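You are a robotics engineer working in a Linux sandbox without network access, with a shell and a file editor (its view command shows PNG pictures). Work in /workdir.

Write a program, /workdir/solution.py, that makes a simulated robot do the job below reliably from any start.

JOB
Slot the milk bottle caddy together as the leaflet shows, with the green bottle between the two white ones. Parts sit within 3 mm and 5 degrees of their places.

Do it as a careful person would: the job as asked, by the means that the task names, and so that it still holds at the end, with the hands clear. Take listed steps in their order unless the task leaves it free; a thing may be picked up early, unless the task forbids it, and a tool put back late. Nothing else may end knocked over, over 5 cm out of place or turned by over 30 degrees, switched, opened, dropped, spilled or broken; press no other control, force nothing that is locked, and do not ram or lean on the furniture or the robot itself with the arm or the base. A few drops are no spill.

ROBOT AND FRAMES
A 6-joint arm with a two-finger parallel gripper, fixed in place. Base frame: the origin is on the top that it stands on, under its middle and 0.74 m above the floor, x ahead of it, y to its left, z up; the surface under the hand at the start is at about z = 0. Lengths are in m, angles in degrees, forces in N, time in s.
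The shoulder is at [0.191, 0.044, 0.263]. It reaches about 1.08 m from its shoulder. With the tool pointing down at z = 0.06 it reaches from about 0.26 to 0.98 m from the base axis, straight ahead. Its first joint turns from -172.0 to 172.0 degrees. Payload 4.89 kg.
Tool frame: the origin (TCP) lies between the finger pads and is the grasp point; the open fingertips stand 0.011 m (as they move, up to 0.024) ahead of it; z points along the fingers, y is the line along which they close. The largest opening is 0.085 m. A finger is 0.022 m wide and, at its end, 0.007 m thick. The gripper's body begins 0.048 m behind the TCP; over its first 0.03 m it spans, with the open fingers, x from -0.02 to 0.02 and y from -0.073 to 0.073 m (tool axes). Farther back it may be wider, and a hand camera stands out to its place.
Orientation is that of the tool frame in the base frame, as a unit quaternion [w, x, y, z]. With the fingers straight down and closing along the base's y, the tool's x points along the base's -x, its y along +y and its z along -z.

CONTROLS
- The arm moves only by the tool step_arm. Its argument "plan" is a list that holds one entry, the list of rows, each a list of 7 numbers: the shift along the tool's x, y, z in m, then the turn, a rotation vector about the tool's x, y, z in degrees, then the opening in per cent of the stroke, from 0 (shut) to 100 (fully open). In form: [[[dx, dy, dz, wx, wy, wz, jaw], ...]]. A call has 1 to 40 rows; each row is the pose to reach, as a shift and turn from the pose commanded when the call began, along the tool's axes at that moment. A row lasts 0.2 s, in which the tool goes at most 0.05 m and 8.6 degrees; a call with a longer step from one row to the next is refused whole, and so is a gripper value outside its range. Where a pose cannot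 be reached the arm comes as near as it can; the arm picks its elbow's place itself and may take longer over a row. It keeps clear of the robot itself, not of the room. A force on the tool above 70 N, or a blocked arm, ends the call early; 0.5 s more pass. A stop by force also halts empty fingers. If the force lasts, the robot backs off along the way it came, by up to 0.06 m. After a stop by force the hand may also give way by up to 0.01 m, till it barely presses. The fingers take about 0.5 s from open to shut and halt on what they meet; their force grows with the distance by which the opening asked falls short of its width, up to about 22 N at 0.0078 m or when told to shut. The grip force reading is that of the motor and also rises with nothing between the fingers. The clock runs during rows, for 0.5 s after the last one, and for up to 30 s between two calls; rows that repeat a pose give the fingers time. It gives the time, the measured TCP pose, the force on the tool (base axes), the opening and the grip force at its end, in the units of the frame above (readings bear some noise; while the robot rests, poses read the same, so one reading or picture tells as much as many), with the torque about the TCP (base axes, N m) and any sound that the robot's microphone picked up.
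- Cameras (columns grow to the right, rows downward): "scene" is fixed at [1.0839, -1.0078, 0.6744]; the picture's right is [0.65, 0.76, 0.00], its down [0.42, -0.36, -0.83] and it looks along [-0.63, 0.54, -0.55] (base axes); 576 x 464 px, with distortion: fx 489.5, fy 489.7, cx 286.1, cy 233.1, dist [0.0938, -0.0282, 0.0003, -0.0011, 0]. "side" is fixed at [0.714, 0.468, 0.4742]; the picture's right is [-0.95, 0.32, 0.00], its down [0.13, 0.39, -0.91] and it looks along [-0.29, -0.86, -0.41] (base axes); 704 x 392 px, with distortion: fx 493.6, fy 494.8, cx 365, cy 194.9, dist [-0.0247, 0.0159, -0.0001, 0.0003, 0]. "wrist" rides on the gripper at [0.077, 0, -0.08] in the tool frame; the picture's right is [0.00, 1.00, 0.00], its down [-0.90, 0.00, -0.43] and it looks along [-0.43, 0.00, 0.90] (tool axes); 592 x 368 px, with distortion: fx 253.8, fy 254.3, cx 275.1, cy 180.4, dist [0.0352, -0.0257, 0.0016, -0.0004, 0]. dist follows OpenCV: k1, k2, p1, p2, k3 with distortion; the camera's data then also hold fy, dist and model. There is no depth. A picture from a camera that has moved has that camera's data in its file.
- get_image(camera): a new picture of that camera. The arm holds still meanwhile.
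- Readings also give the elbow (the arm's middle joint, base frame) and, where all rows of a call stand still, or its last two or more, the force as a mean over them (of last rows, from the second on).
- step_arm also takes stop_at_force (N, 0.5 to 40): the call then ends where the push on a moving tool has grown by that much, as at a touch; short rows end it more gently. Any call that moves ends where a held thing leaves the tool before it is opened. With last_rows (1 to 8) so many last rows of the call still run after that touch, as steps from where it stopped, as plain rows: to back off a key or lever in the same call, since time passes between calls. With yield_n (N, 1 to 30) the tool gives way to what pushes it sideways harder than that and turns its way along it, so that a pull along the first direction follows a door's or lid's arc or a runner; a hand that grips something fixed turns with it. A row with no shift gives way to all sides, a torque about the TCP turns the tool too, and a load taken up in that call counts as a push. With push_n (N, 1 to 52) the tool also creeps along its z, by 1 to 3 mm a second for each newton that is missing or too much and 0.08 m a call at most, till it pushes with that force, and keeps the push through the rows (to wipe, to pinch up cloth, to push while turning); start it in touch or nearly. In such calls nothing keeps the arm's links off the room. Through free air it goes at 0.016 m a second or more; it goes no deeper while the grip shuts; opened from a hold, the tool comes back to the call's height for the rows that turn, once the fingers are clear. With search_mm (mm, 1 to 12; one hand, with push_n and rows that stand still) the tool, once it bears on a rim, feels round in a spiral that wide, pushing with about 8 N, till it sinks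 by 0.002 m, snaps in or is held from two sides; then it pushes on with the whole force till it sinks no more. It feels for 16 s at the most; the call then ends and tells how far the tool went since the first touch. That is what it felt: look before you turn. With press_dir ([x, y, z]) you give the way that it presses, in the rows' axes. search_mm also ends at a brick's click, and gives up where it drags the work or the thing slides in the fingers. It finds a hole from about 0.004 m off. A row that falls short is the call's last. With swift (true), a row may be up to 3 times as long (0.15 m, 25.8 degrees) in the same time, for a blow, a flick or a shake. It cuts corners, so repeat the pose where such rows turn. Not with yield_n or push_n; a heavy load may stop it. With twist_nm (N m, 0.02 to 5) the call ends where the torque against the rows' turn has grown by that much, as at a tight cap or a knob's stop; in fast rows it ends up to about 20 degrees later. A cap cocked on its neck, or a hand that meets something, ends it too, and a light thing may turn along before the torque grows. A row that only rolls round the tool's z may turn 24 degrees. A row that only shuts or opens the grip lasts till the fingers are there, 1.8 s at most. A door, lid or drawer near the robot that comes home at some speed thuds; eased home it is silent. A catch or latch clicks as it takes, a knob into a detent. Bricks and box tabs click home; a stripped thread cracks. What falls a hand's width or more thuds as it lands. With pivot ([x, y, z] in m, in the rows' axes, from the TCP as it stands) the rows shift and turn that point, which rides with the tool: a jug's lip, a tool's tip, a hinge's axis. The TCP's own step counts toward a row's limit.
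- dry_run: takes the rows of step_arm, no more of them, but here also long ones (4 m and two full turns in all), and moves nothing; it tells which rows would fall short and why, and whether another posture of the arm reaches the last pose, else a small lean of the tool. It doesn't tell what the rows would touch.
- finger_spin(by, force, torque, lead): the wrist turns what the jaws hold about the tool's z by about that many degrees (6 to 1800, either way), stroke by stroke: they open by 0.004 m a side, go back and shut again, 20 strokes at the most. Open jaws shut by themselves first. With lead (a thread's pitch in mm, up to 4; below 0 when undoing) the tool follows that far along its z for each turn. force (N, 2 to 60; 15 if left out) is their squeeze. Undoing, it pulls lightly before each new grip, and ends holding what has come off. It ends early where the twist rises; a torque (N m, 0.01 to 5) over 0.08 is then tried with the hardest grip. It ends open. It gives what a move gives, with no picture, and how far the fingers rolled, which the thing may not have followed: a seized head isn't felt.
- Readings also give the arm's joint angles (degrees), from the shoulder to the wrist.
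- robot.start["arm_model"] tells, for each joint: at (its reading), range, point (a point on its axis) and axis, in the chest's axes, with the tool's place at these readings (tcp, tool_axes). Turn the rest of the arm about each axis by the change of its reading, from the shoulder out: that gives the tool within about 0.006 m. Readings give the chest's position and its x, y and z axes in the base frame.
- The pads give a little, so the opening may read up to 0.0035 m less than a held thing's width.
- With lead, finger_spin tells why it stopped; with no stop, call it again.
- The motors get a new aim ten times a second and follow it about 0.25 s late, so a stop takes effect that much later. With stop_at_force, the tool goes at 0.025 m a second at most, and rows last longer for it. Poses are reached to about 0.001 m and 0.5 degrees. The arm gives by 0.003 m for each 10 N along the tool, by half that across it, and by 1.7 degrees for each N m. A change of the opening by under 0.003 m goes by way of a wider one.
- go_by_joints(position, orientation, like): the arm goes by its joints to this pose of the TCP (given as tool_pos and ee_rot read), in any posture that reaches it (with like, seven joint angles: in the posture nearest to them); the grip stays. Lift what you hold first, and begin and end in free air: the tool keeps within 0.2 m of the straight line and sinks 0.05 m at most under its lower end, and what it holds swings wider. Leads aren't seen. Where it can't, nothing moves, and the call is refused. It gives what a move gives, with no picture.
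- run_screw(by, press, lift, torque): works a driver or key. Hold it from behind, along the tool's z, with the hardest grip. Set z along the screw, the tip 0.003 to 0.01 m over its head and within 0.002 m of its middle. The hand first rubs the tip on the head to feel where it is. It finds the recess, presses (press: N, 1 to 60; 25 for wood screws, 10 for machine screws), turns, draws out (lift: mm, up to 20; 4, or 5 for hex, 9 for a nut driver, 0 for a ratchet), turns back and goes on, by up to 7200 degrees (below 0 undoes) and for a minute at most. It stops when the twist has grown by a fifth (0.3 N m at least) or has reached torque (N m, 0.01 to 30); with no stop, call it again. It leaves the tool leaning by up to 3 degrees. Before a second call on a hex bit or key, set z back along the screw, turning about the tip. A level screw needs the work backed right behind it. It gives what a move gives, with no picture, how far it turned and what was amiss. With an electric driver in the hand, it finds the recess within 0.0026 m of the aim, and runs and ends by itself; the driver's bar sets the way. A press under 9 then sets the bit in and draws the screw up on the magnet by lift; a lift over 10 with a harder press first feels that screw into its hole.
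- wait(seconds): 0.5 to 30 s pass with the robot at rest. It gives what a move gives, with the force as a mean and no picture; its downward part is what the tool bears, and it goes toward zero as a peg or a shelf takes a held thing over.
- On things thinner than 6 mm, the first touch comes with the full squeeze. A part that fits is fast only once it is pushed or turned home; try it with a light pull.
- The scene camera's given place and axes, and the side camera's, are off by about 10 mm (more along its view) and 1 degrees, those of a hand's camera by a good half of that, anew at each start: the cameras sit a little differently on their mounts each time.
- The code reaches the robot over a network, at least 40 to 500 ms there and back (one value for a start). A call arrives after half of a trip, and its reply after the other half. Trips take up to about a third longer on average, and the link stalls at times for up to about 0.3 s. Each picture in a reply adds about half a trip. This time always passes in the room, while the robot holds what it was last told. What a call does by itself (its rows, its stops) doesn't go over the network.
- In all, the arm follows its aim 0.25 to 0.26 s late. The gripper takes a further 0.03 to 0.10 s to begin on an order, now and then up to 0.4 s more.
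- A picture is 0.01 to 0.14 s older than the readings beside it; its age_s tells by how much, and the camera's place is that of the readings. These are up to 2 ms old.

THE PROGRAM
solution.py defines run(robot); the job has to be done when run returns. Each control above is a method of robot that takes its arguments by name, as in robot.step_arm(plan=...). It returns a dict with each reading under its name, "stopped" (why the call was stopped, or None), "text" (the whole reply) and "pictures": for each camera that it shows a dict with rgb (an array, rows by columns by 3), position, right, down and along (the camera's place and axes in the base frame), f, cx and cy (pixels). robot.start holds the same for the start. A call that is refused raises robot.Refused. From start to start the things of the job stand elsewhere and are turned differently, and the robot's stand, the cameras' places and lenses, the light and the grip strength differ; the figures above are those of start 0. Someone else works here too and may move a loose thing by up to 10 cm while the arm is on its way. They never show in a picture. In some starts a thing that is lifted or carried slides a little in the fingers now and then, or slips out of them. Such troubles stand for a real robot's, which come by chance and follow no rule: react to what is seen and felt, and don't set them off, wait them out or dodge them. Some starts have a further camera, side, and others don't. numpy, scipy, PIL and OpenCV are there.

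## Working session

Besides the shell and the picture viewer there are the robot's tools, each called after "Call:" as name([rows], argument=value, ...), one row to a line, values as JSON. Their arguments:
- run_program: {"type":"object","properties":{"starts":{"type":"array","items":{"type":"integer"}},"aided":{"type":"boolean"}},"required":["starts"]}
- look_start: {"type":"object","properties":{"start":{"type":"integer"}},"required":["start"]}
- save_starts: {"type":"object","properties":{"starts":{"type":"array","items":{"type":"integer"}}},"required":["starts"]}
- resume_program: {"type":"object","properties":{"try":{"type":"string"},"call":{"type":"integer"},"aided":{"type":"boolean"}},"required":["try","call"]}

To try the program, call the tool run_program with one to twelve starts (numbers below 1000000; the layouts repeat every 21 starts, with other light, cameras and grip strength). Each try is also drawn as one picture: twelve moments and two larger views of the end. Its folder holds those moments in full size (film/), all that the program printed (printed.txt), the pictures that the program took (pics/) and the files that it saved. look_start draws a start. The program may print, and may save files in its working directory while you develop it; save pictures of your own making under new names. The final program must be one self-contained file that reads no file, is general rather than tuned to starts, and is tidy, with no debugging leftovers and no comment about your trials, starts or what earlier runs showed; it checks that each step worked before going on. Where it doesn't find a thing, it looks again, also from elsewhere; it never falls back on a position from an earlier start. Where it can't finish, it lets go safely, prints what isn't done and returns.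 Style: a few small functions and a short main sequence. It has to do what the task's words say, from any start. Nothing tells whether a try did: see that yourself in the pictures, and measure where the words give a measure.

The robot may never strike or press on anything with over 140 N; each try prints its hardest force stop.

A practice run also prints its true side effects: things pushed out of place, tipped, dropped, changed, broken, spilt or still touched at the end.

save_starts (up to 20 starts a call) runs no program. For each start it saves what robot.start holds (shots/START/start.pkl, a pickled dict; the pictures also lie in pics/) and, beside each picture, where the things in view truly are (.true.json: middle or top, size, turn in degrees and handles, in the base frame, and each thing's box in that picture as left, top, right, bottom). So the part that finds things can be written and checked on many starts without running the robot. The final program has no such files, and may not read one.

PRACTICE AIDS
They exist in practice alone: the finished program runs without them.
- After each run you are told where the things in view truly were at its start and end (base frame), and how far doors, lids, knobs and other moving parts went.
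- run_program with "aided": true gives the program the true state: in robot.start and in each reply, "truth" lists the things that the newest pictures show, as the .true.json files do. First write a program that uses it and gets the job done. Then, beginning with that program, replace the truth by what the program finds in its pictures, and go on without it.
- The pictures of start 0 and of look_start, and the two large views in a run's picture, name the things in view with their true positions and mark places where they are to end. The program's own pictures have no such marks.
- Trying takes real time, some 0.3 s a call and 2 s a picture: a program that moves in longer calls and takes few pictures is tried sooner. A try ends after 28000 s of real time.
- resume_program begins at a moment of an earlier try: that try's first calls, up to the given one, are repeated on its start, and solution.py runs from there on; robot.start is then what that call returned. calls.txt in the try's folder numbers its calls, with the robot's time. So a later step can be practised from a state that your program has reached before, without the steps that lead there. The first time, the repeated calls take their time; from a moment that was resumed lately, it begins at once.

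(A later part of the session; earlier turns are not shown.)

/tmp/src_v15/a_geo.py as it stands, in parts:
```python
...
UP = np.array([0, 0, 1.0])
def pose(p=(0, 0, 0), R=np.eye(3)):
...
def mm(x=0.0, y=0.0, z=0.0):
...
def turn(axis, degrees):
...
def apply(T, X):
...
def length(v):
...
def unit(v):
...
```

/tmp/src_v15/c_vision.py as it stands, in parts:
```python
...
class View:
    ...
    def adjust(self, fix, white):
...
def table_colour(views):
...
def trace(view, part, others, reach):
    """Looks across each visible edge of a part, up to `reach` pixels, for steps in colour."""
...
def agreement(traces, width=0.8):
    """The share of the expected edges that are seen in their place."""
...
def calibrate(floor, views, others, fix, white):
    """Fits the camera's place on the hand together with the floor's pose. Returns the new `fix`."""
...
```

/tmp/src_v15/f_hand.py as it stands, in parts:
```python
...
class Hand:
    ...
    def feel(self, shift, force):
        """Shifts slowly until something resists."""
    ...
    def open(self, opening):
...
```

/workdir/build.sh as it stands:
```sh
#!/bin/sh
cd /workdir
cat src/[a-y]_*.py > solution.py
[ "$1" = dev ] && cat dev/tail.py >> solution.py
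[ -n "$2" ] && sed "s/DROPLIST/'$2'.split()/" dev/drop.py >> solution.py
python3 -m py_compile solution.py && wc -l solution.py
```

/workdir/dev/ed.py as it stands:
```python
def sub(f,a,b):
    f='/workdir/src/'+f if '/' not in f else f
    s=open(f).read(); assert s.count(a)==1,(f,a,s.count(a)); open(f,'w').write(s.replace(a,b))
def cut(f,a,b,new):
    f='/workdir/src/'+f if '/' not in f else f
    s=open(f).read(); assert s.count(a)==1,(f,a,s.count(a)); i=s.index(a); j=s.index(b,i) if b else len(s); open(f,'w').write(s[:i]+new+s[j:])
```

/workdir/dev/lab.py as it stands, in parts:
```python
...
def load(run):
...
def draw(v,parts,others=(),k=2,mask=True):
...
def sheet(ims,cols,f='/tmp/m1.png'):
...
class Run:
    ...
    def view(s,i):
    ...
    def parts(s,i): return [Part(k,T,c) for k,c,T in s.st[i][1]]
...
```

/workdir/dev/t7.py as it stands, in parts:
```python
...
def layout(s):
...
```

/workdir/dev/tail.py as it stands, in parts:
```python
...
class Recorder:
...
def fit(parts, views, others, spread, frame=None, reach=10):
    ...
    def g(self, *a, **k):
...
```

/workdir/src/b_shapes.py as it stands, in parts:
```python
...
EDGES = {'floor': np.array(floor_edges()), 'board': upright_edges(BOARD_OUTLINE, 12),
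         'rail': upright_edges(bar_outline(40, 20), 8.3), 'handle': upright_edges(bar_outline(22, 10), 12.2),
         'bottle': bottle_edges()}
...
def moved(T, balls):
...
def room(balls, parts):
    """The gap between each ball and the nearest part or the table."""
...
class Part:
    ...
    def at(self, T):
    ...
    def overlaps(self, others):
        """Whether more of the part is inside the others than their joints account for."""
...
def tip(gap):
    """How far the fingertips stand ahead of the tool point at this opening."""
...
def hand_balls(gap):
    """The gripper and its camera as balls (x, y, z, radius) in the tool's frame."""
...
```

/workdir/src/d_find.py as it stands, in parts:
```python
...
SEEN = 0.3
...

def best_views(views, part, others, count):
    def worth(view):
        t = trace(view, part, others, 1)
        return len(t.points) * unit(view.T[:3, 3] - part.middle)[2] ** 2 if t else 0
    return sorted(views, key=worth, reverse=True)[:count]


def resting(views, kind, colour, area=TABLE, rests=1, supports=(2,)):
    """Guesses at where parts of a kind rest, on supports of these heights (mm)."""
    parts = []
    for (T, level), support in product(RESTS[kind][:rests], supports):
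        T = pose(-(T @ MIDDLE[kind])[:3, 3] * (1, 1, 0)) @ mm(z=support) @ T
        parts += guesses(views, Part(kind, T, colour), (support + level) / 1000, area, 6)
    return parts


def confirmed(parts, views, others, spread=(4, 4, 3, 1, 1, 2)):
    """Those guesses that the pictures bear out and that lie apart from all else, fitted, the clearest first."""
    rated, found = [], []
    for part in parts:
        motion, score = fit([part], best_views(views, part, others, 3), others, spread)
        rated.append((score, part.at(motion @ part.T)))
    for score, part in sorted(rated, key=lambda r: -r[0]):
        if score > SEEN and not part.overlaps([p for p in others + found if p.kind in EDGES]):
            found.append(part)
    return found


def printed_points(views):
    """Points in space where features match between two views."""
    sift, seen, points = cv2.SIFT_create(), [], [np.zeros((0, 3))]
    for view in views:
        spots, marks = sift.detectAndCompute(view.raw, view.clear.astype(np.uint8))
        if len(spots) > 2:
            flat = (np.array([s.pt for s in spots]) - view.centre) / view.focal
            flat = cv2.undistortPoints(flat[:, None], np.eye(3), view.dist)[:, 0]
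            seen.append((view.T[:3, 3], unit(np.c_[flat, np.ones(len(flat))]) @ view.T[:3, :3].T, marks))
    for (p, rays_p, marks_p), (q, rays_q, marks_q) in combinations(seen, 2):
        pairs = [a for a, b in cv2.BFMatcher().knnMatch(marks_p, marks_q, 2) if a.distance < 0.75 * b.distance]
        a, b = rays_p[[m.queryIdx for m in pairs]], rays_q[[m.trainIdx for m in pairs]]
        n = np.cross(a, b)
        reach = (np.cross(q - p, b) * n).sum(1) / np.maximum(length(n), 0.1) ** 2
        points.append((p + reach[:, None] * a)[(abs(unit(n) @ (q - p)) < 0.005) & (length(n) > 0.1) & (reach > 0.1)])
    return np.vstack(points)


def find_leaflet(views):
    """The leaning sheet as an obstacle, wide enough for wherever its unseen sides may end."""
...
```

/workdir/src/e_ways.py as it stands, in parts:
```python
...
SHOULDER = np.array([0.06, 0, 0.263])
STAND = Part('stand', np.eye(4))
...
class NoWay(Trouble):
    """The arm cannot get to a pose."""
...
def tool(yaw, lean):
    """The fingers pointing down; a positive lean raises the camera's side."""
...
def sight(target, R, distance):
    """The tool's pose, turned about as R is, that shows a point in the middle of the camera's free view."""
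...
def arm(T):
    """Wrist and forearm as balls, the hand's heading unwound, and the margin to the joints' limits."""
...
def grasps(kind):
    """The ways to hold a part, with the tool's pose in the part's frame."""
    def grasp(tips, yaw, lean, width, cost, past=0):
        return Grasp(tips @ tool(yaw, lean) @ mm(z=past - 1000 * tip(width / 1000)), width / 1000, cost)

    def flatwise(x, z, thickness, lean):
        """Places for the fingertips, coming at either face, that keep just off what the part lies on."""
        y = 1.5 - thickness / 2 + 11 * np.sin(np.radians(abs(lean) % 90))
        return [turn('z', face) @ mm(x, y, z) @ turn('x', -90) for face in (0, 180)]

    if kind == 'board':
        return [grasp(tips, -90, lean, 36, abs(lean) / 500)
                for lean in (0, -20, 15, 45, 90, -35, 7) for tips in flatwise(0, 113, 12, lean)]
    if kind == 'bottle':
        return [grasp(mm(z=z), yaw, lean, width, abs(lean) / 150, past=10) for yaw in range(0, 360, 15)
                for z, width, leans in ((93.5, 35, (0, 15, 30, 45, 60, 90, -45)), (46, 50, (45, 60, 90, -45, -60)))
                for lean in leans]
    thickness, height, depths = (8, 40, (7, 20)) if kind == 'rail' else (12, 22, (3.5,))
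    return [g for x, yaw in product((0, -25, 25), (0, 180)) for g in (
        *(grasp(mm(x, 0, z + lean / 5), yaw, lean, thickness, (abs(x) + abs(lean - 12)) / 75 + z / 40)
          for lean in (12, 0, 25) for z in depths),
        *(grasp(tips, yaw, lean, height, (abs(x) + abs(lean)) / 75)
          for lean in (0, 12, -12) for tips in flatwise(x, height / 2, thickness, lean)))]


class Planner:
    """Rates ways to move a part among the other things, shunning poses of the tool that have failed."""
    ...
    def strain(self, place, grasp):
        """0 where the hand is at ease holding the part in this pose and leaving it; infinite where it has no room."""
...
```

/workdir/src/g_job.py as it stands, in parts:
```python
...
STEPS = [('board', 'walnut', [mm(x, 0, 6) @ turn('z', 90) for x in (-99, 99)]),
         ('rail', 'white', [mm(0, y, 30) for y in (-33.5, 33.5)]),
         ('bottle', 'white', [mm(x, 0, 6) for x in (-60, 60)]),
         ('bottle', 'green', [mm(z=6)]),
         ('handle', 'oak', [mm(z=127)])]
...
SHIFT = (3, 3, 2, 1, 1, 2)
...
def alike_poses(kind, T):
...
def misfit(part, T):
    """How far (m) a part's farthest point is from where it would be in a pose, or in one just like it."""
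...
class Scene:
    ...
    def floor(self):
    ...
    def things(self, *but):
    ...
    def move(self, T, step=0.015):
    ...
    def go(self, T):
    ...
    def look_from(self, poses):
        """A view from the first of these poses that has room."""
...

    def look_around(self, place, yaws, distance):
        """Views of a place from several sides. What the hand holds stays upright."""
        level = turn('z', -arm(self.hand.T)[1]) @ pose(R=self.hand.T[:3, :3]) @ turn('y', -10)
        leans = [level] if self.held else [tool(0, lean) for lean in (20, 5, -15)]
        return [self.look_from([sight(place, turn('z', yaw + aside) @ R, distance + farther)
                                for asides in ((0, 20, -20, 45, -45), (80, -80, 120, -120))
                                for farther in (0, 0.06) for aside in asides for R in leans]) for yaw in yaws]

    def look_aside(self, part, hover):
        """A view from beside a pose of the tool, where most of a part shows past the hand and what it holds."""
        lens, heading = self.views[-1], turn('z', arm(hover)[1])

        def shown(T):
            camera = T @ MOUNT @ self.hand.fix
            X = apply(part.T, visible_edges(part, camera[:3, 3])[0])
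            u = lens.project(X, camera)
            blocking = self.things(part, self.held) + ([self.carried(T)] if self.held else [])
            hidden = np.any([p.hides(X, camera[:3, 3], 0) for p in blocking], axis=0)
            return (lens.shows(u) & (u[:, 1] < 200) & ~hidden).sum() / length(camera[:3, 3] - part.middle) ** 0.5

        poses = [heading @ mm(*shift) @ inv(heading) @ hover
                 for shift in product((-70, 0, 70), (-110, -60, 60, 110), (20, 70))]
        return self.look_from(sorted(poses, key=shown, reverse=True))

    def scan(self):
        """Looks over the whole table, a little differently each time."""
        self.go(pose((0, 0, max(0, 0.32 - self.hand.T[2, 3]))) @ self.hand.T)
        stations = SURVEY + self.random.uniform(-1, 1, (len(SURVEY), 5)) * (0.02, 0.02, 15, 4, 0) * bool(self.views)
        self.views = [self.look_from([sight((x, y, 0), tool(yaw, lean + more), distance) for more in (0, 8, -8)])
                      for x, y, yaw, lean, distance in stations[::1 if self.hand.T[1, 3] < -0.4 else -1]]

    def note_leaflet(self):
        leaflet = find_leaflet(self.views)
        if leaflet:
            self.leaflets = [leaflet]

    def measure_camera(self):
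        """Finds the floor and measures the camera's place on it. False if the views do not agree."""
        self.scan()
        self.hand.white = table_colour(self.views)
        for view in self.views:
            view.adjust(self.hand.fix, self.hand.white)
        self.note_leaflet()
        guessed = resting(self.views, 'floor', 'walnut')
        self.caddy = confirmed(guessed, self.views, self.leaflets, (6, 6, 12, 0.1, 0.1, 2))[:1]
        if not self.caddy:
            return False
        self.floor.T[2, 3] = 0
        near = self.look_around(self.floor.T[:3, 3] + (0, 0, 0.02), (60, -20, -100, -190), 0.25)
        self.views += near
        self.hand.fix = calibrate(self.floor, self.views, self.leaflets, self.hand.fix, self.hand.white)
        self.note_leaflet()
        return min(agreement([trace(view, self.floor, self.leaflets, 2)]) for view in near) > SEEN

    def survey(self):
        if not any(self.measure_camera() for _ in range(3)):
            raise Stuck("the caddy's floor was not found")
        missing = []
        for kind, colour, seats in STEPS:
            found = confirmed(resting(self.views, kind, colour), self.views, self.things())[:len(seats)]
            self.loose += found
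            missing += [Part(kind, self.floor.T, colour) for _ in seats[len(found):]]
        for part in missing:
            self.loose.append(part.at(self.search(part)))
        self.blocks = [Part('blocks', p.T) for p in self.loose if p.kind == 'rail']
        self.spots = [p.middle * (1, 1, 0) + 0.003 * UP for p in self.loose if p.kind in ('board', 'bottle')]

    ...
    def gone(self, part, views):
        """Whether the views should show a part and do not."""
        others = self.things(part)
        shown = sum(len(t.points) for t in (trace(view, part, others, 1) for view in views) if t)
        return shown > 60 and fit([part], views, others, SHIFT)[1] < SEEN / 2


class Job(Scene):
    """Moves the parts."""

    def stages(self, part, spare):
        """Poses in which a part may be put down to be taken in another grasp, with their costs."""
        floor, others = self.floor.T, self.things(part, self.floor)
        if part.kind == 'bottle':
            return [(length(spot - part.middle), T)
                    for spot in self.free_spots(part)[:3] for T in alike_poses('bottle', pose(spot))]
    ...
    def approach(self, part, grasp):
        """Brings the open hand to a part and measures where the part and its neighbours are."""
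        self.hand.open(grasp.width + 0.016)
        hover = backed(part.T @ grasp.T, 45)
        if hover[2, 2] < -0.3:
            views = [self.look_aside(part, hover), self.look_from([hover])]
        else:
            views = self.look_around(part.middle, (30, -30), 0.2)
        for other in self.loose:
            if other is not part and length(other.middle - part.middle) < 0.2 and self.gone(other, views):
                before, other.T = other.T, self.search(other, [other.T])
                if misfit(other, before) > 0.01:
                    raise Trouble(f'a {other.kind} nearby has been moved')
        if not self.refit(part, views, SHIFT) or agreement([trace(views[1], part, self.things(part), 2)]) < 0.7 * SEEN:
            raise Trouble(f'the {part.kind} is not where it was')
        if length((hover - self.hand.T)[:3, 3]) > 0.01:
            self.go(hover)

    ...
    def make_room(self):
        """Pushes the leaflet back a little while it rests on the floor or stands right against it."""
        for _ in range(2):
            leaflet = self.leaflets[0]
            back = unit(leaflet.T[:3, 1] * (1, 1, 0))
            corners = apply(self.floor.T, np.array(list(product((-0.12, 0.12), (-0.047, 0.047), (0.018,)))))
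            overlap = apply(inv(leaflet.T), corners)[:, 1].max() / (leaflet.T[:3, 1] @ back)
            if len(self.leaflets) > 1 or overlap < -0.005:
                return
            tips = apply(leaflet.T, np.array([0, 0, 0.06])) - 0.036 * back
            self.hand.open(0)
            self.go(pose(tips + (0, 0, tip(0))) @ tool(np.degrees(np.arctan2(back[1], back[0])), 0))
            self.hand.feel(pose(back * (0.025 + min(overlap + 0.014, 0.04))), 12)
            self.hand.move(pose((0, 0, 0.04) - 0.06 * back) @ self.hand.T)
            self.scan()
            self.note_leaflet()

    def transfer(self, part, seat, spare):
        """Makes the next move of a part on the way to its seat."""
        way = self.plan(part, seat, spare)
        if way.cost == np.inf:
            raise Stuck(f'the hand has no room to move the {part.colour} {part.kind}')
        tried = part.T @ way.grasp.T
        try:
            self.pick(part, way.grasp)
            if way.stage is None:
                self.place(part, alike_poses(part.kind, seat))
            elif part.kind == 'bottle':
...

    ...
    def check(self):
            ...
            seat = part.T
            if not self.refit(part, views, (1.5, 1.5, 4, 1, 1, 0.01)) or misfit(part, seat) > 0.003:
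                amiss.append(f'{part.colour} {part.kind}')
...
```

View /tmp/m1.png

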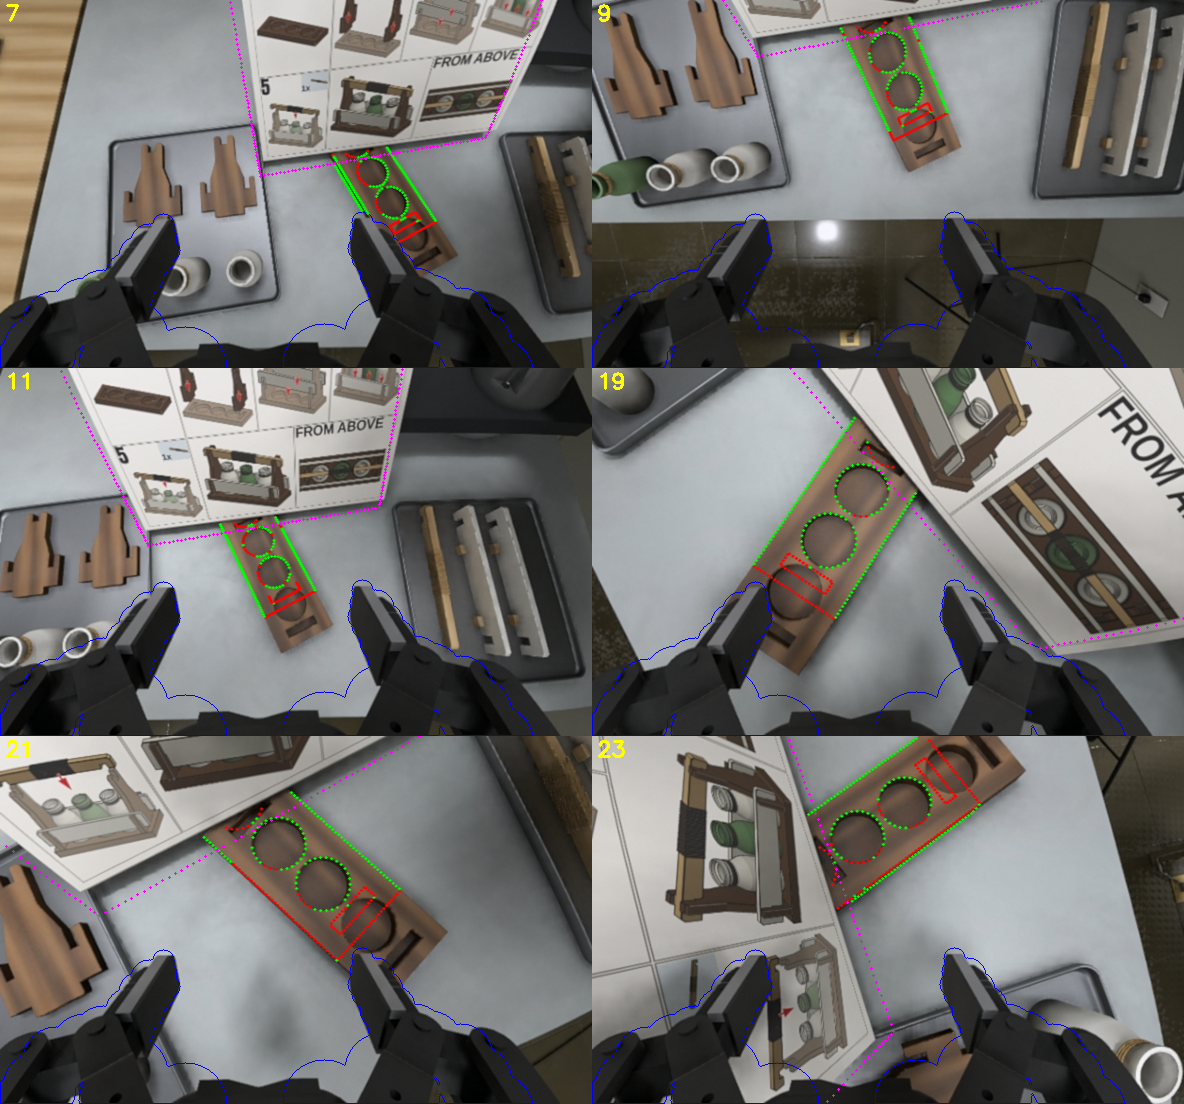

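```bash
cd /workdir && cat > /tmp/a.py <<'E'
exec(open('/workdir/dev/lab.py').read())
class R0: start={'ee_rot':[0,0,1,0],'tool_pos':[.4,-.4,.3],'finger_gap':.085}
R=Run('017_start14'); P=R.parts(437); h=[f for f in R.fits if f[0]==433]; f=max(h,key=lambda f:f[8]); part=Part('handle',f[7]@f[1][0][2],'oak')
j=Job(R0); j.caddy=[p for p in P if p.kind not in('blocks','leaflet')]; j.blocks=[p for p in P if p.kind=='blocks']; j.leaflets=[p for p in P if p.kind=='leaflet']; j.loose=[part]
print(part.T, [p.T[:3,3] for p in j.blocks])
pl=Planner(part,j.things(part),[])
G=grasps('handle')
print('pick',np.array([pl.strain(part.T,g) for g in G]))
for c,T in j.stages(part,[]): print('stage',np.array([pl.strain(T,g) for g in G]))
for T in alike_poses('handle',j.floor.T@mm(z=127)): print('goal',np.array([pl.strain(T,g) for g in G]))
sheet([draw(R.view(i),[part],k=1) for i in (429,431,433)],2)
E
OMP_NUM_THREADS=1 python3 /tmp/a.py
```

```text
[[-0.89  0.1   0.45  0.43]
 [ 0.46  0.28  0.84 -0.12]
 [-0.04  0.96 -0.29  0.02]
 [ 0.    0.    0.    1.  ]] [array([ 0.38, -0.15,  0.  ]), array([ 0.39, -0.09,  0.  ])]
pick [ inf  inf  inf  inf  inf  inf  inf  inf  inf  inf  inf  inf  inf  inf  inf  inf  inf  inf  inf  inf  inf  inf  inf  inf  inf  inf  inf  inf  inf  inf 0.29  inf 0.29  inf 0.29  inf  inf  inf  inf
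  inf  inf  inf  inf  inf  inf  inf  inf  inf  inf  inf  inf  inf 6.46  inf]
stage [inf inf inf  0. inf  0. inf  0. inf inf inf inf  0. inf  0. inf  0. inf inf inf inf  0. inf  0. inf  0. inf inf inf inf  0. inf  0. inf  0. inf inf inf inf  0. inf  0. inf  0. inf inf inf inf  0.
 inf  0. inf  0. inf]
stage [inf inf inf  0. inf  0. inf  0. inf inf inf inf  0. inf  0. inf  0. inf inf inf inf  0. inf  0. inf  0. inf inf inf inf  0. inf  0. inf  0. inf inf inf inf  0. inf  0. inf  0. inf inf inf inf  0.
 inf  0. inf  0. inf]
goal [ 0.  0.  0. inf inf inf inf inf inf  0.  0.  0. inf inf inf inf inf inf  0.  0.  0. inf inf inf inf inf inf  0.  0.  0. inf inf inf inf inf inf  0.  0.  0. inf inf inf inf inf inf  0.  0.  0. inf
 inf inf inf inf inf]
goal [ 0.  0.  0. inf inf inf inf inf inf  0.  0.  0. inf inf inf inf inf inf  0.  0.  0. inf inf inf inf inf inf  0.  0.  0. inf inf inf inf inf inf  0.  0.  0. inf inf inf inf inf inf  0.  0.  0. inf
 inf inf inf inf inf]
```

View /tmp/m1.png

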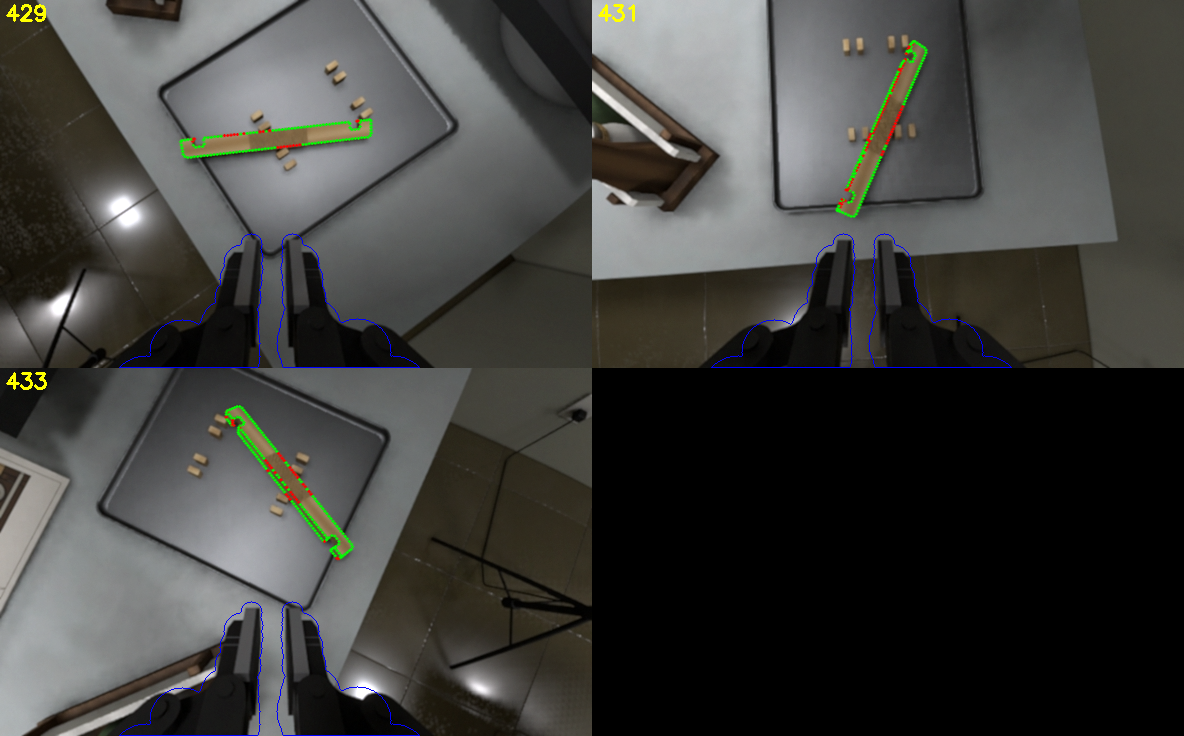

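```bash
cd /workdir && cat > /tmp/a.py <<'E'
exec(open('/workdir/dev/t7.py').read().split("if __name__")[0])
def why(T):
    z = T[:3, 2]; wrist = T[:3, 3] - 0.242 * z - SHOULDER
    first = np.arctan2(wrist[1], wrist[0]) - np.arcsin(min(1, 0.134 / np.hypot(*wrist[:2])))
    across = np.array([-np.sin(first), np.cos(first), 0]); back = unit(np.cross(across, z)); bend = wrist + 0.1 * back; fore = bend - 0.127 * across
    last = -np.degrees(np.arctan2(back @ T[:3, 1], back @ T[:3, 0]))
    return f'last {last:.0f} reach {length(fore):.2f} sing {across@z:.2f} backz {back[2]:.1f} m {arm(T)[2]:.1f}'
for s in range(21):
    try: P=layout(s)
    except Exception: continue
    j=Job(R); fl=[p for p in P if p.kind=='floor'][0]; j.caddy=[fl]+[Part(k,fl.T@S,c) for k,c,ss in STEPS[:-1] for S in ss]; j.leaflets=[p for p in P if p.kind=='leaflet']
    part=Part('handle',np.eye(4),'oak'); pl=Planner(part,j.things(),[]); G=grasps('handle')
    best=[min(pl.strain(T,g) for g in G if g.width<.02) for c,T in j.stages(part,[])]
    print(s,np.round(best,1))
    if s==14:
        for c,T in j.stages(part,[]):
            for i in (0,1,2,9,10,11):
                H=T@G[i].T; links=arm(H)[0]
                print('  ',i,H[:3,2].round(1),why(H),'room hand',room(moved(H,hand_balls(.028)),j.things()).min().round(3),'links',room(links,j.things()+[STAND]).min().round(3))
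E
OMP_NUM_THREADS=1 python3 /tmp/a.py
```

```text
0 [inf 3.5]
1 [4.9 3.5]
3 [3.5 inf]
4 [ inf 16.7]
5 [3.5 inf]
6 [inf 3.5]
7 [3.5 inf]
8 [inf 3.5]
9 [3.5 inf]
10 [3.5 inf]
11 [3.5 inf]
12 [3.5 inf]
13 [inf 3.5]
14 [inf inf]
   0 [ 0.9 -0.5 -0. ] last 90 reach 0.38 sing 0.88 backz -1.0 m 0.6 room hand 0.02 links -0.044
   1 [ 0.7 -0.7 -0. ] last 90 reach 0.36 sing 0.69 backz -1.0 m 2.5 room hand 0.018 links -0.039
   2 [ 1.  -0.3 -0. ] last 90 reach 0.42 sing 0.98 backz -1.0 m -0.4 room hand 0.001 links -0.044
   9 [ 0.6 -0.8 -0. ] last -90 reach 0.35 sing 0.38 backz -1.0 m 3.8 room hand 0.02 links -0.033
   10 [ 0.7 -0.7 -0. ] last -90 reach 0.36 sing 0.69 backz -1.0 m 2.5 room hand 0.018 links -0.039
   11 [ 0.4 -0.9 -0. ] last -90 reach 0.36 sing -0.04 backz -1.0 m 4.0 room hand 0.023 links -0.021
   0 [-0.9  0.5 -0. ] last -90 reach 0.81 sing -0.42 backz 1.0 m 0.4 room hand 0.02 links 0.1
   1 [-0.7  0.7 -0. ] last -90 reach 0.82 sing -0.28 backz 1.0 m -0.1 room hand 0.018 links 0.069
   2 [-1.   0.3 -0. ] last -90 reach 0.79 sing -0.56 backz 1.0 m 1.4 room hand 0.023 links 0.1
   9 [-0.6  0.8 -0. ] last 90 reach 0.82 sing -0.14 backz 1.0 m -0.4 room hand 0.02 links 0.064
   10 [-0.7  0.7 -0. ] last 90 reach 0.82 sing -0.28 backz 1.0 m -0.1 room hand 0.018 links 0.069
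   11 [-0.4  0.9 -0. ] last 90 reach 0.82 sing 0.01 backz 1.0 m -0.2 room hand 0.023 links 0.069
15 [3.5 inf]
16 [inf inf]
17 [inf 6.4]
18 [inf 3.5]
19 [3.5 inf]
```

```bash
cd /workdir && python3 - <<'E'
exec(open('dev/ed.py').read())
sub('e_ways.py',"for lean in (12, 0, 25) for z in depths)","for lean in (12, 0, 25, 40) for z in depths)")
E
cat > /tmp/a.py <<'E'
exec(open('/workdir/dev/t7.py').read().split("if __name__")[0])
for s in range(21):
    try: P=layout(s)
    except Exception: continue
    out=[]
    for kind,n,seats in (('handle',4,STEPS[4][2]),('rail',1,STEPS[1][2])):
      for seat in seats:
        j=Job(R); fl=[p for p in P if p.kind=='floor'][0]; j.caddy=[fl]+[Part(k,fl.T@S,c) for k,c,ss in STEPS[:n] for S in ss]; j.leaflets=[p for p in P if p.kind=='leaflet']
        part=Part(kind,np.eye(4),'oak'); pl=Planner(part,j.things(),[]); G=grasps(kind)
        out.append(min(pl.strain(T,g)+pl.strain(U,g) for g in G if g.width<.02 for c,T in j.stages(part,[]) for U in alike_poses(kind,fl.T@seat)))
    print(s,np.round(out,1),end='; ')
E
OMP_NUM_THREADS=1 python3 /tmp/a.py
```

```text
0 [3.5 3.6 3.6]; 1 [3.5 3.6 3.6]; 3 [3.5 3.6 3.6]; 4 [3.5 5.3 5.3]; 5 [3.5 3.5 3.5]; 6 [3.5 3.5 3.5]; 7 [3.5 3.5 3.5]; 8 [3.5 3.5 3.5]; 9 [3.5 3.5 3.5]; 10 [3.5 3.5 3.5]; 11 [3.5 3.5 3.5]; 12 [3.5 3.5 3.5]; 13 [3.5 3.5 3.5]; 14 [3.5 inf inf]; 15 [3.5 3.5 3.5]; 16 [inf inf inf]; 17 [3.5 4.4 4.4]; 18 [3.5 3.5 3.5]; 19 [3.5 3.5 3.5]; 
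```

```bash
cd /workdir && python3 - <<'E'
exec(open('dev/ed.py').read())
cut('d_find.py',"def best_views(","def resting(",'''def exposure(part, views, others):
    """How many of a part's edge points the views should show."""
    return sum(len(t.points) for t in (trace(view, part, others, 1) for view in views) if t)


def best_views(views, part, others):
    def worth(view):
        return exposure(part, [view], others) * unit(view.T[:3, 3] - part.middle)[2] ** 2
    return sorted(views, key=worth, reverse=True)[:3]


''')
cut('d_find.py',"    rated, found = [], []","def printed_points(",'''    rated, found = [], []
    for part in parts:
        near = best_views(views, part, others)
        motion, score = fit([part], near, others, spread)
        if score > SEEN:
            rated.append((score * exposure(part, near, others) ** 0.5, part.at(motion @ part.T)))
    for _, part in sorted(rated, key=lambda r: -r[0]):
        if not part.overlaps([p for p in others + found if p.kind in EDGES]):
            found.append(part)
    return found


''')
cut('g_job.py',"        others = self.things(part)\n        shown","class Job",'''        others = self.things(part, self.held)
        return exposure(part, views, others) > 60 and fit([part], views, others, SHIFT)[1] < SEEN / 2


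''')
cut('g_job.py',"    def look_around(","    def look_aside(",'''    def tour(self, stations):
        """A view from each station that the arm can get to. A station is a choice of poses."""
        views = []
        for poses in stations:
            with suppress(NoWay):
                views.append(self.look_from(poses))
        if not views:
            raise NoWay('the camera cannot be brought into place')
        return views

    def look_around(self, place, yaws, distance):
        """Views of a place from several sides. What the hand holds stays upright."""
        level = turn('z', -arm(self.hand.T)[1]) @ pose(R=self.hand.T[:3, :3]) @ turn('y', -10)
        leans = [level] if self.held else [tool(0, lean) for lean in (20, 5, -15)]
        return self.tour([sight(place, turn('z', yaw + aside) @ R, distance + farther)
                          for asides in ((0, 20, -20, 45, -45), (80, -80, 120, -120))
                          for farther in (0, 0.06) for aside in asides for R in leans] for yaw in yaws)

''')
cut('g_job.py',"        self.views = [self.look_from([sight((x, y, 0)","    def note_leaflet(",'''        self.views = self.tour([sight((x, y, 0), tool(yaw, lean + more), distance) for more in (0, 8, -8, -16)]
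                               for x, y, yaw, lean, distance in stations[::1 if self.hand.T[1, 3] < -0.4 else -1])

''')
cut('g_job.py',"        guessed = resting(self.views, 'floor'","    def survey(",'''        near = []
        for _ in range(2):
            guessed = resting(self.views, 'floor', 'walnut')
            self.caddy = confirmed(guessed, self.views, self.leaflets, (6, 6, 12, 0.1, 0.1, 2))[:1]
            if not self.caddy:
                return False
            self.floor.T[2, 3] = 0
            if not near:
                near = self.look_around(self.floor.middle, (60, -20, -100, -190), 0.26)
                self.views += near
            self.hand.fix = calibrate(self.floor, self.views, self.leaflets, self.hand.fix, self.hand.white)
            self.note_leaflet()
        return min(agreement([trace(view, self.floor, self.leaflets, 2)]) for view in near) > SEEN

''')
sub('g_job.py',"trace(views[1], part, self.things(part), 2)","trace(views[-1], part, self.things(part), 2)")
cut('g_job.py',"        for _ in range(2):\n            leaflet = self.leaflets[0]","    def transfer(",'''        leaflet = self.leaflets[0]
        back = unit(leaflet.T[:3, 1] * (1, 1, 0))
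        corners = apply(self.floor.T, np.array(list(product((-0.12, 0.12), (-0.047, 0.047), (0.018,)))))
        overlap = apply(inv(leaflet.T), corners)[:, 1].max() / (leaflet.T[:3, 1] @ back)
        if len(self.leaflets) > 1 or overlap < -0.005:
            return
        tips = apply(leaflet.T, np.array([0, 0, 0.06])) - 0.036 * back
        self.hand.open(0)
        self.go(pose(tips + tip(0) * UP) @ tool(np.degrees(np.arctan2(back[1], back[0])), 0))
        self.hand.feel(pose(back * (0.025 + min(overlap + 0.014, 0.04))), 12)
        self.hand.move(pose(0.04 * UP - 0.06 * back) @ self.hand.T)
        self.scan()
        self.note_leaflet()

''')
sub('g_job.py',"or misfit(part, seat) > 0.003:","or misfit(part, seat) > 0.004:")
E
cat > dev/t8.py <<'E'
# replays the survey of logged runs
exec(open('/workdir/dev/lab.py').read())
for d in sys.argv[1:]:
    V,P=load(d); V=V[:12]; white=table_colour(V[:8]); fix=np.eye(4)
    for v in V: v.adjust(fix,white)
    fl=[p for p in P if p.kind=='floor'][0]; out=[]
    for views in (V[:8],V):
        lf=find_leaflet(views if views is not V else V); L=[lf] if lf else []
        r=[]
        for part in resting(views,'floor','walnut'):
            near=best_views(views,part,L); m,s=fit([part],near,L,(6,6,12,.1,.1,2))
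            if s>SEEN: r.append((round(s*exposure(part,near,L)**.5,1),round(s,2),int(1000*length((apply(m,part.middle)-fl.middle)[:2])),part.at(m@part.T)))
        r.sort(key=lambda x:-x[0]); f=r[0][3]; f.T[2,3]=0
        fix=calibrate(f,V,L,fix,white); out.append([tuple(map(float,x[:3])) for x in r[:2]])
    print(d,out,'err',((f.middle-fl.middle)*1000).round(1),(fix[:3,3]*1000).round(1),flush=True)
E
export OMP_NUM_THREADS=1; (python3 dev/t8.py 017_start0 010_start0 012_start1 012_start3 012_start5 012_start6 012_start8 017_start9 016_start10 013_start11 > /tmp/o1.txt 2>&1 &  python3 dev/t8.py 015_start12 013_start13 017_start14 016_start15 013_start16 013_start17 013_start18 017_start19 016_start7 010_start4 > /tmp/o2.txt 2>&1; wait); cat /tmp/o[12].txt
```

```text
017_start0 [[(12.0, 0.41, 10.0), (10.8, 0.41, 65.0)], [(15.6, 0.54, 1.0), (11.0, 0.42, 60.0)]] err [ 0.3 -0.9 -0.1] [  4.    5.2 -10. ]
010_start0 [[(12.7, 0.43, 10.0), (11.2, 0.43, 66.0)], [(17.6, 0.59, 0.0), (11.7, 0.45, 60.0)]] err [ 0.2 -0.8 -0.1] [  4.3   5.2 -10.1]
012_start1 [[(15.6, 0.51, 10.0), (10.0, 0.32, 52.0)], [(21.6, 0.66, 1.0), (12.1, 0.37, 60.0)]] err [-0.2 -1.3  0.5] [-1.8  7.4 -8.6]
012_start3 [[(21.7, 0.67, 5.0), (12.8, 0.39, 59.0)], [(25.7, 0.78, 0.0), (12.5, 0.39, 59.0)]] err [ 0.9 -0.3 -0.1] [-0.3 -1.2 -3. ]
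012_start5 [[(13.5, 0.43, 3.0)], [(22.7, 0.69, 0.0), (13.3, 0.39, 59.0)]] err [-0.2 -0.7 -0.1] [3.2 2.9 7.9]
012_start6 [[(16.2, 0.49, 6.0)], [(20.3, 0.61, 0.0), (10.8, 0.32, 60.0)]] err [ 0.1 -0.3  0.1] [ 3.8  5.3 -9.3]
012_start8 [[(18.6, 0.55, 11.0), (8.8, 0.37, 667.0)], [(22.9, 0.66, 0.0), (11.7, 0.34, 59.0)]] err [0.6 0.1 0.3] [  9.3  -6.6 -10.5]
017_start9 [[(16.1, 0.51, 4.0), (10.6, 0.34, 64.0)], [(21.7, 0.66, 1.0), (11.8, 0.36, 58.0)]] err [ 0.9 -1.8 -0.1] [ 0.4  0.7 10.4]
016_start10 [[(14.5, 0.45, 10.0), (10.2, 0.31, 57.0)], [(20.4, 0.61, 0.0), (12.1, 0.36, 60.0)]] err [-0.8 -0.2  0. ] [-6.2  2.4 -8.1]
013_start11 [[(16.3, 0.51, 14.0), (8.5, 0.34, 687.0)], [(19.2, 0.59, 0.0)]] err [-0.2  0.1 -0.3] [ 6.6 -4.8 -3.5]
015_start12 [[(18.0, 0.55, 10.0), (10.2, 0.31, 61.0)], [(22.8, 0.69, 0.0), (11.2, 0.34, 59.0)]] err [-0.7 -0.5  0.2] [  1.5   3.8 -11.8]
013_start13 [[(19.4, 0.59, 4.0), (11.5, 0.34, 57.0)], [(24.0, 0.73, 1.0), (13.8, 0.4, 59.0)]] err [-0.5  1.   0.2] [-2.8  2.9  8.6]
017_start14 [[(18.6, 0.59, 14.0), (9.9, 0.31, 70.0)], [(21.5, 0.65, 1.0), (10.8, 0.33, 60.0)]] err [ 1.  -0.2  0.1] [ 2.2 -9.4  2.5]
016_start15 [[(18.4, 0.55, 4.0)], [(18.0, 0.53, 0.0), (8.6, 0.36, 720.0)]] err [-0.6 -0.7 -0. ] [0.4 0.  5. ]
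013_start16 [[(19.2, 0.6, 4.0), (10.6, 0.34, 56.0)], [(22.2, 0.66, 0.0), (11.5, 0.35, 59.0)]] err [ 0.1  0.1 -0.1] [-3.   6.5 -1.2]
013_start17 [[(21.1, 0.67, 4.0), (11.1, 0.35, 56.0)], [(24.3, 0.74, 1.0), (12.6, 0.39, 61.0)]] err [-0.6 -1.   0.1] [ 1.2 -2.2 -0.2]
013_start18 [[(22.2, 0.67, 4.0), (12.7, 0.4, 56.0)], [(24.8, 0.73, 1.0), (13.6, 0.41, 58.0)]] err [ 1.3 -0.2  0.1] [-0.3 -3.2  3.8]
017_start19 [[(14.9, 0.45, 8.0)], [(20.4, 0.62, 0.0), (12.0, 0.35, 59.0)]] err [-0.5 -0.  -0.1] [  3.4  -2.7 -15.5]
016_start7 [[(14.5, 0.45, 7.0), (8.0, 0.32, 652.0)], [(22.5, 0.68, 0.0), (11.4, 0.33, 60.0)]] err [ 0.5 -0.4  0.1] [  5.1   4.  -10.6]
010_start4 [[(13.4, 0.43, 6.0), (7.9, 0.31, 614.0)], [(19.2, 0.58, 0.0), (11.8, 0.35, 60.0)]] err [-0.3 -1.   0.1] [ -3.5   1.2 -15.8]
```

```bash
cd /workdir && ./build.sh dev
```

```text
1363 solution.py
```

Call:
run_program(starts=[0,21,25,37], aided=true)

```text
start 0: the program ran to its end; ended at 621 s after 345 calls; force stops 0; side effects: none; picture: runs/018_start0/film.png
truly, at the start (base frame, m): caddy floor middle [0.384, -0.414, 0.009], turned -154.0 degrees; caddy end board middle [0.348, -0.824, 0.01], turned 97.0 degrees; caddy side rail middle [0.394, -0.074, 0.024], turned -178.0 degrees; caddy end board middle [0.333, -0.697, 0.01], turned 97.0 degrees; caddy side rail middle [0.397, -0.015, 0.024], turned -178.0 degrees; caddy handle middle [0.386, -0.137, 0.015], turned -180.0 degrees; white milk bottle middle [0.485, -0.657, 0.054], turned -173.0 degrees; green milk bottle middle [0.507, -0.839, 0.054], turned 164.0 degrees; white milk bottle middle [0.495, -0.742, 0.054], turned -173.0 degrees; caddy leaflet middle [0.176, -0.439, 0.143], turned 98.0 degrees; caddy board tray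 middle [0.403, -0.757, 0.007], turned 98.0 degrees
truly, at the end (base frame, m): caddy floor middle [0.412, -0.368, 0.009], turned -130.0 degrees; caddy end board middle [0.476, -0.293, 0.079], turned -40.0 degrees; caddy side rail middle [0.386, -0.347, 0.05], turned -130.0 degrees; caddy end board middle [0.347, -0.444, 0.079], turned 140.0 degrees; caddy side rail middle [0.437, -0.39, 0.05], turned -130.0 degrees; caddy handle middle [0.386, -0.136, 0.015], turned -179.0 degrees; white milk bottle middle [0.485, -0.658, 0.054], turned 95.0 degrees; green milk bottle middle [0.507, -0.839, 0.054], turned 164.0 degrees; white milk bottle middle [0.479, -0.427, 0.05], turned 180.0 degrees; caddy board tray middle [0.403, -0.757, 0.007], turned 98.0 degrees; caddy leaflet middle [0.135, -0.432, 0.133], turned 106.0 degrees
Trying again: the board is not where it was.
Trying again: the bottle is not seen in its seat.
Not finished: a walnut floor was not found. Still loose: white bottle, green bottle, oak handle
calls 346 t 620 cpu 80

start 21: the program ran to its end; ended at 506 s after 321 calls; force stops 0; side effects: none; picture: runs/018_start21/film.png
truly, at the start (base frame, m): caddy floor middle [0.384, -0.414, 0.009], turned -154.0 degrees; caddy end board middle [0.348, -0.824, 0.01], turned 97.0 degrees; caddy side rail middle [0.394, -0.074, 0.024], turned -178.0 degrees; caddy end board middle [0.333, -0.697, 0.01], turned 97.0 degrees; caddy side rail middle [0.397, -0.015, 0.024], turned -178.0 degrees; caddy handle middle [0.386, -0.137, 0.015], turned -180.0 degrees; white milk bottle middle [0.485, -0.657, 0.054], turned -173.0 degrees; green milk bottle middle [0.507, -0.839, 0.054], turned 164.0 degrees; white milk bottle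 middle [0.495, -0.742, 0.054], turned -173.0 degrees; caddy leaflet middle [0.176, -0.439, 0.143], turned 98.0 degrees
truly, at the end (base frame, m): caddy floor middle [0.384, -0.415, 0.009], turned -154.0 degrees; caddy end board middle [0.473, -0.371, 0.079], turned 117.0 degrees; caddy side rail middle [0.399, -0.445, 0.05], turned -154.0 degrees; caddy end board middle [0.295, -0.459, 0.079], turned 116.0 degrees; caddy side rail middle [0.369, -0.385, 0.05], turned -154.0 degrees; caddy handle middle [0.384, -0.415, 0.138], turned -154.0 degrees; white milk bottle middle [0.33, -0.442, 0.056], turned -147.0 degrees; green milk bottle middle [0.383, -0.414, 0.056], turned 161.0 degrees; white milk bottle middle [0.438, -0.387, 0.056], turned 138.0 degrees; caddy board tray middle [0.403, -0.757, 0.007], turned 98.0 degrees; caddy leaflet middle [0.138, -0.433, 0.133], turned 105.0 degrees
The caddy is together.
calls 322 t 506 cpu 69

start 25: the program ran to its end; ended at 591 s after 324 calls; force stops 0; side effects: none; picture: runs/018_start25/film.png
truly, at the start (base frame, m): caddy floor middle [0.37, -0.454, 0.009], turned -141.0 degrees; caddy end board middle [0.339, -0.821, 0.01], turned 88.0 degrees; caddy side rail middle [0.375, -0.05, 0.024], turned -173.0 degrees; caddy end board middle [0.343, -0.693, 0.01], turned 88.0 degrees; caddy side rail middle [0.368, 0.01, 0.024], turned -173.0 degrees; caddy handle middle [0.374, -0.098, 0.015], turned -161.0 degrees; white milk bottle middle [0.499, -0.677, 0.054], turned 178.0 degrees; green milk bottle middle [0.512, -0.861, 0.054], turned 39.0 degrees; white milk bottle middle [0.521, -0.765, 0.054], turned 70.0 degrees; caddy leaflet middle [0.077, -0.501, 0.133], turned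 98.0 degrees
truly, at the end (base frame, m): caddy floor middle [0.371, -0.454, 0.009], turned -141.0 degrees; caddy end board middle [0.448, -0.391, 0.079], turned -51.0 degrees; caddy side rail middle [0.35, -0.428, 0.05], turned -141.0 degrees; caddy end board middle [0.294, -0.517, 0.079], turned 129.0 degrees; caddy side rail middle [0.392, -0.48, 0.05], turned -141.0 degrees; caddy handle middle [0.371, -0.454, 0.138], turned -141.0 degrees; white milk bottle middle [0.325, -0.493, 0.056], turned 173.0 degrees; green milk bottle middle [0.37, -0.454, 0.056], turned 49.0 degrees; white milk bottle middle [0.416, -0.416, 0.056], turned 19.0 degrees; caddy board tray middle [0.402, -0.759, 0.007], turned 88.0 degrees; caddy leaflet middle [0.077, -0.501, 0.133], turned 98.0 degrees
Trying again: stopped in row 7: the held thing left the tool; the commanded pose is now the measured one.
The caddy is together.
calls 325 t 590 cpu 71

start 37: the program ran to its end; ended at 574 s after 311 calls; force stops 0; side effects: none; picture: runs/018_start37/film.png
truly, at the start (base frame, m): caddy floor middle [0.45, -0.505, 0.009], turned -161.0 degrees; caddy end board middle [0.354, -0.81, 0.01], turned 89.0 degrees; caddy side rail middle [0.382, -0.146, 0.024], turned -172.0 degrees; caddy end board middle [0.355, -0.682, 0.01], turned 89.0 degrees; caddy side rail middle [0.373, -0.087, 0.024], turned -172.0 degrees; caddy handle middle [0.397, -0.241, 0.015], turned 7.0 degrees; white milk bottle middle [0.498, -0.656, 0.054], turned 3.0 degrees; green milk bottle middle [0.509, -0.833, 0.054], turned 179.0 degrees; white milk bottle middle [0.51, -0.748, 0.054], turned 179.0 degrees; caddy rail tray middle [0.379, -0.126, 0.009], turned 98.0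 degrees
truly, at the end (base frame, m): caddy floor middle [0.45, -0.505, 0.009], turned -160.0 degrees; caddy end board middle [0.543, -0.472, 0.079], turned -70.0 degrees; caddy side rail middle [0.462, -0.537, 0.05], turned -160.0 degrees; caddy end board middle [0.357, -0.539, 0.079], turned 110.0 degrees; caddy side rail middle [0.439, -0.474, 0.05], turned -160.0 degrees; caddy handle middle [0.45, -0.506, 0.138], turned 20.0 degrees; white milk bottle middle [0.394, -0.525, 0.056], turned 8.0 degrees; green milk bottle middle [0.45, -0.505, 0.056], turned 169.0 degrees; white milk bottle middle [0.506, -0.485, 0.056], turned -176.0 degrees; caddy board tray middle [0.415, -0.747, 0.007], turned 89.0 degrees
Trying again: the board is not where it was.
The caddy is together.
calls 312 t 573 cpu 64
```

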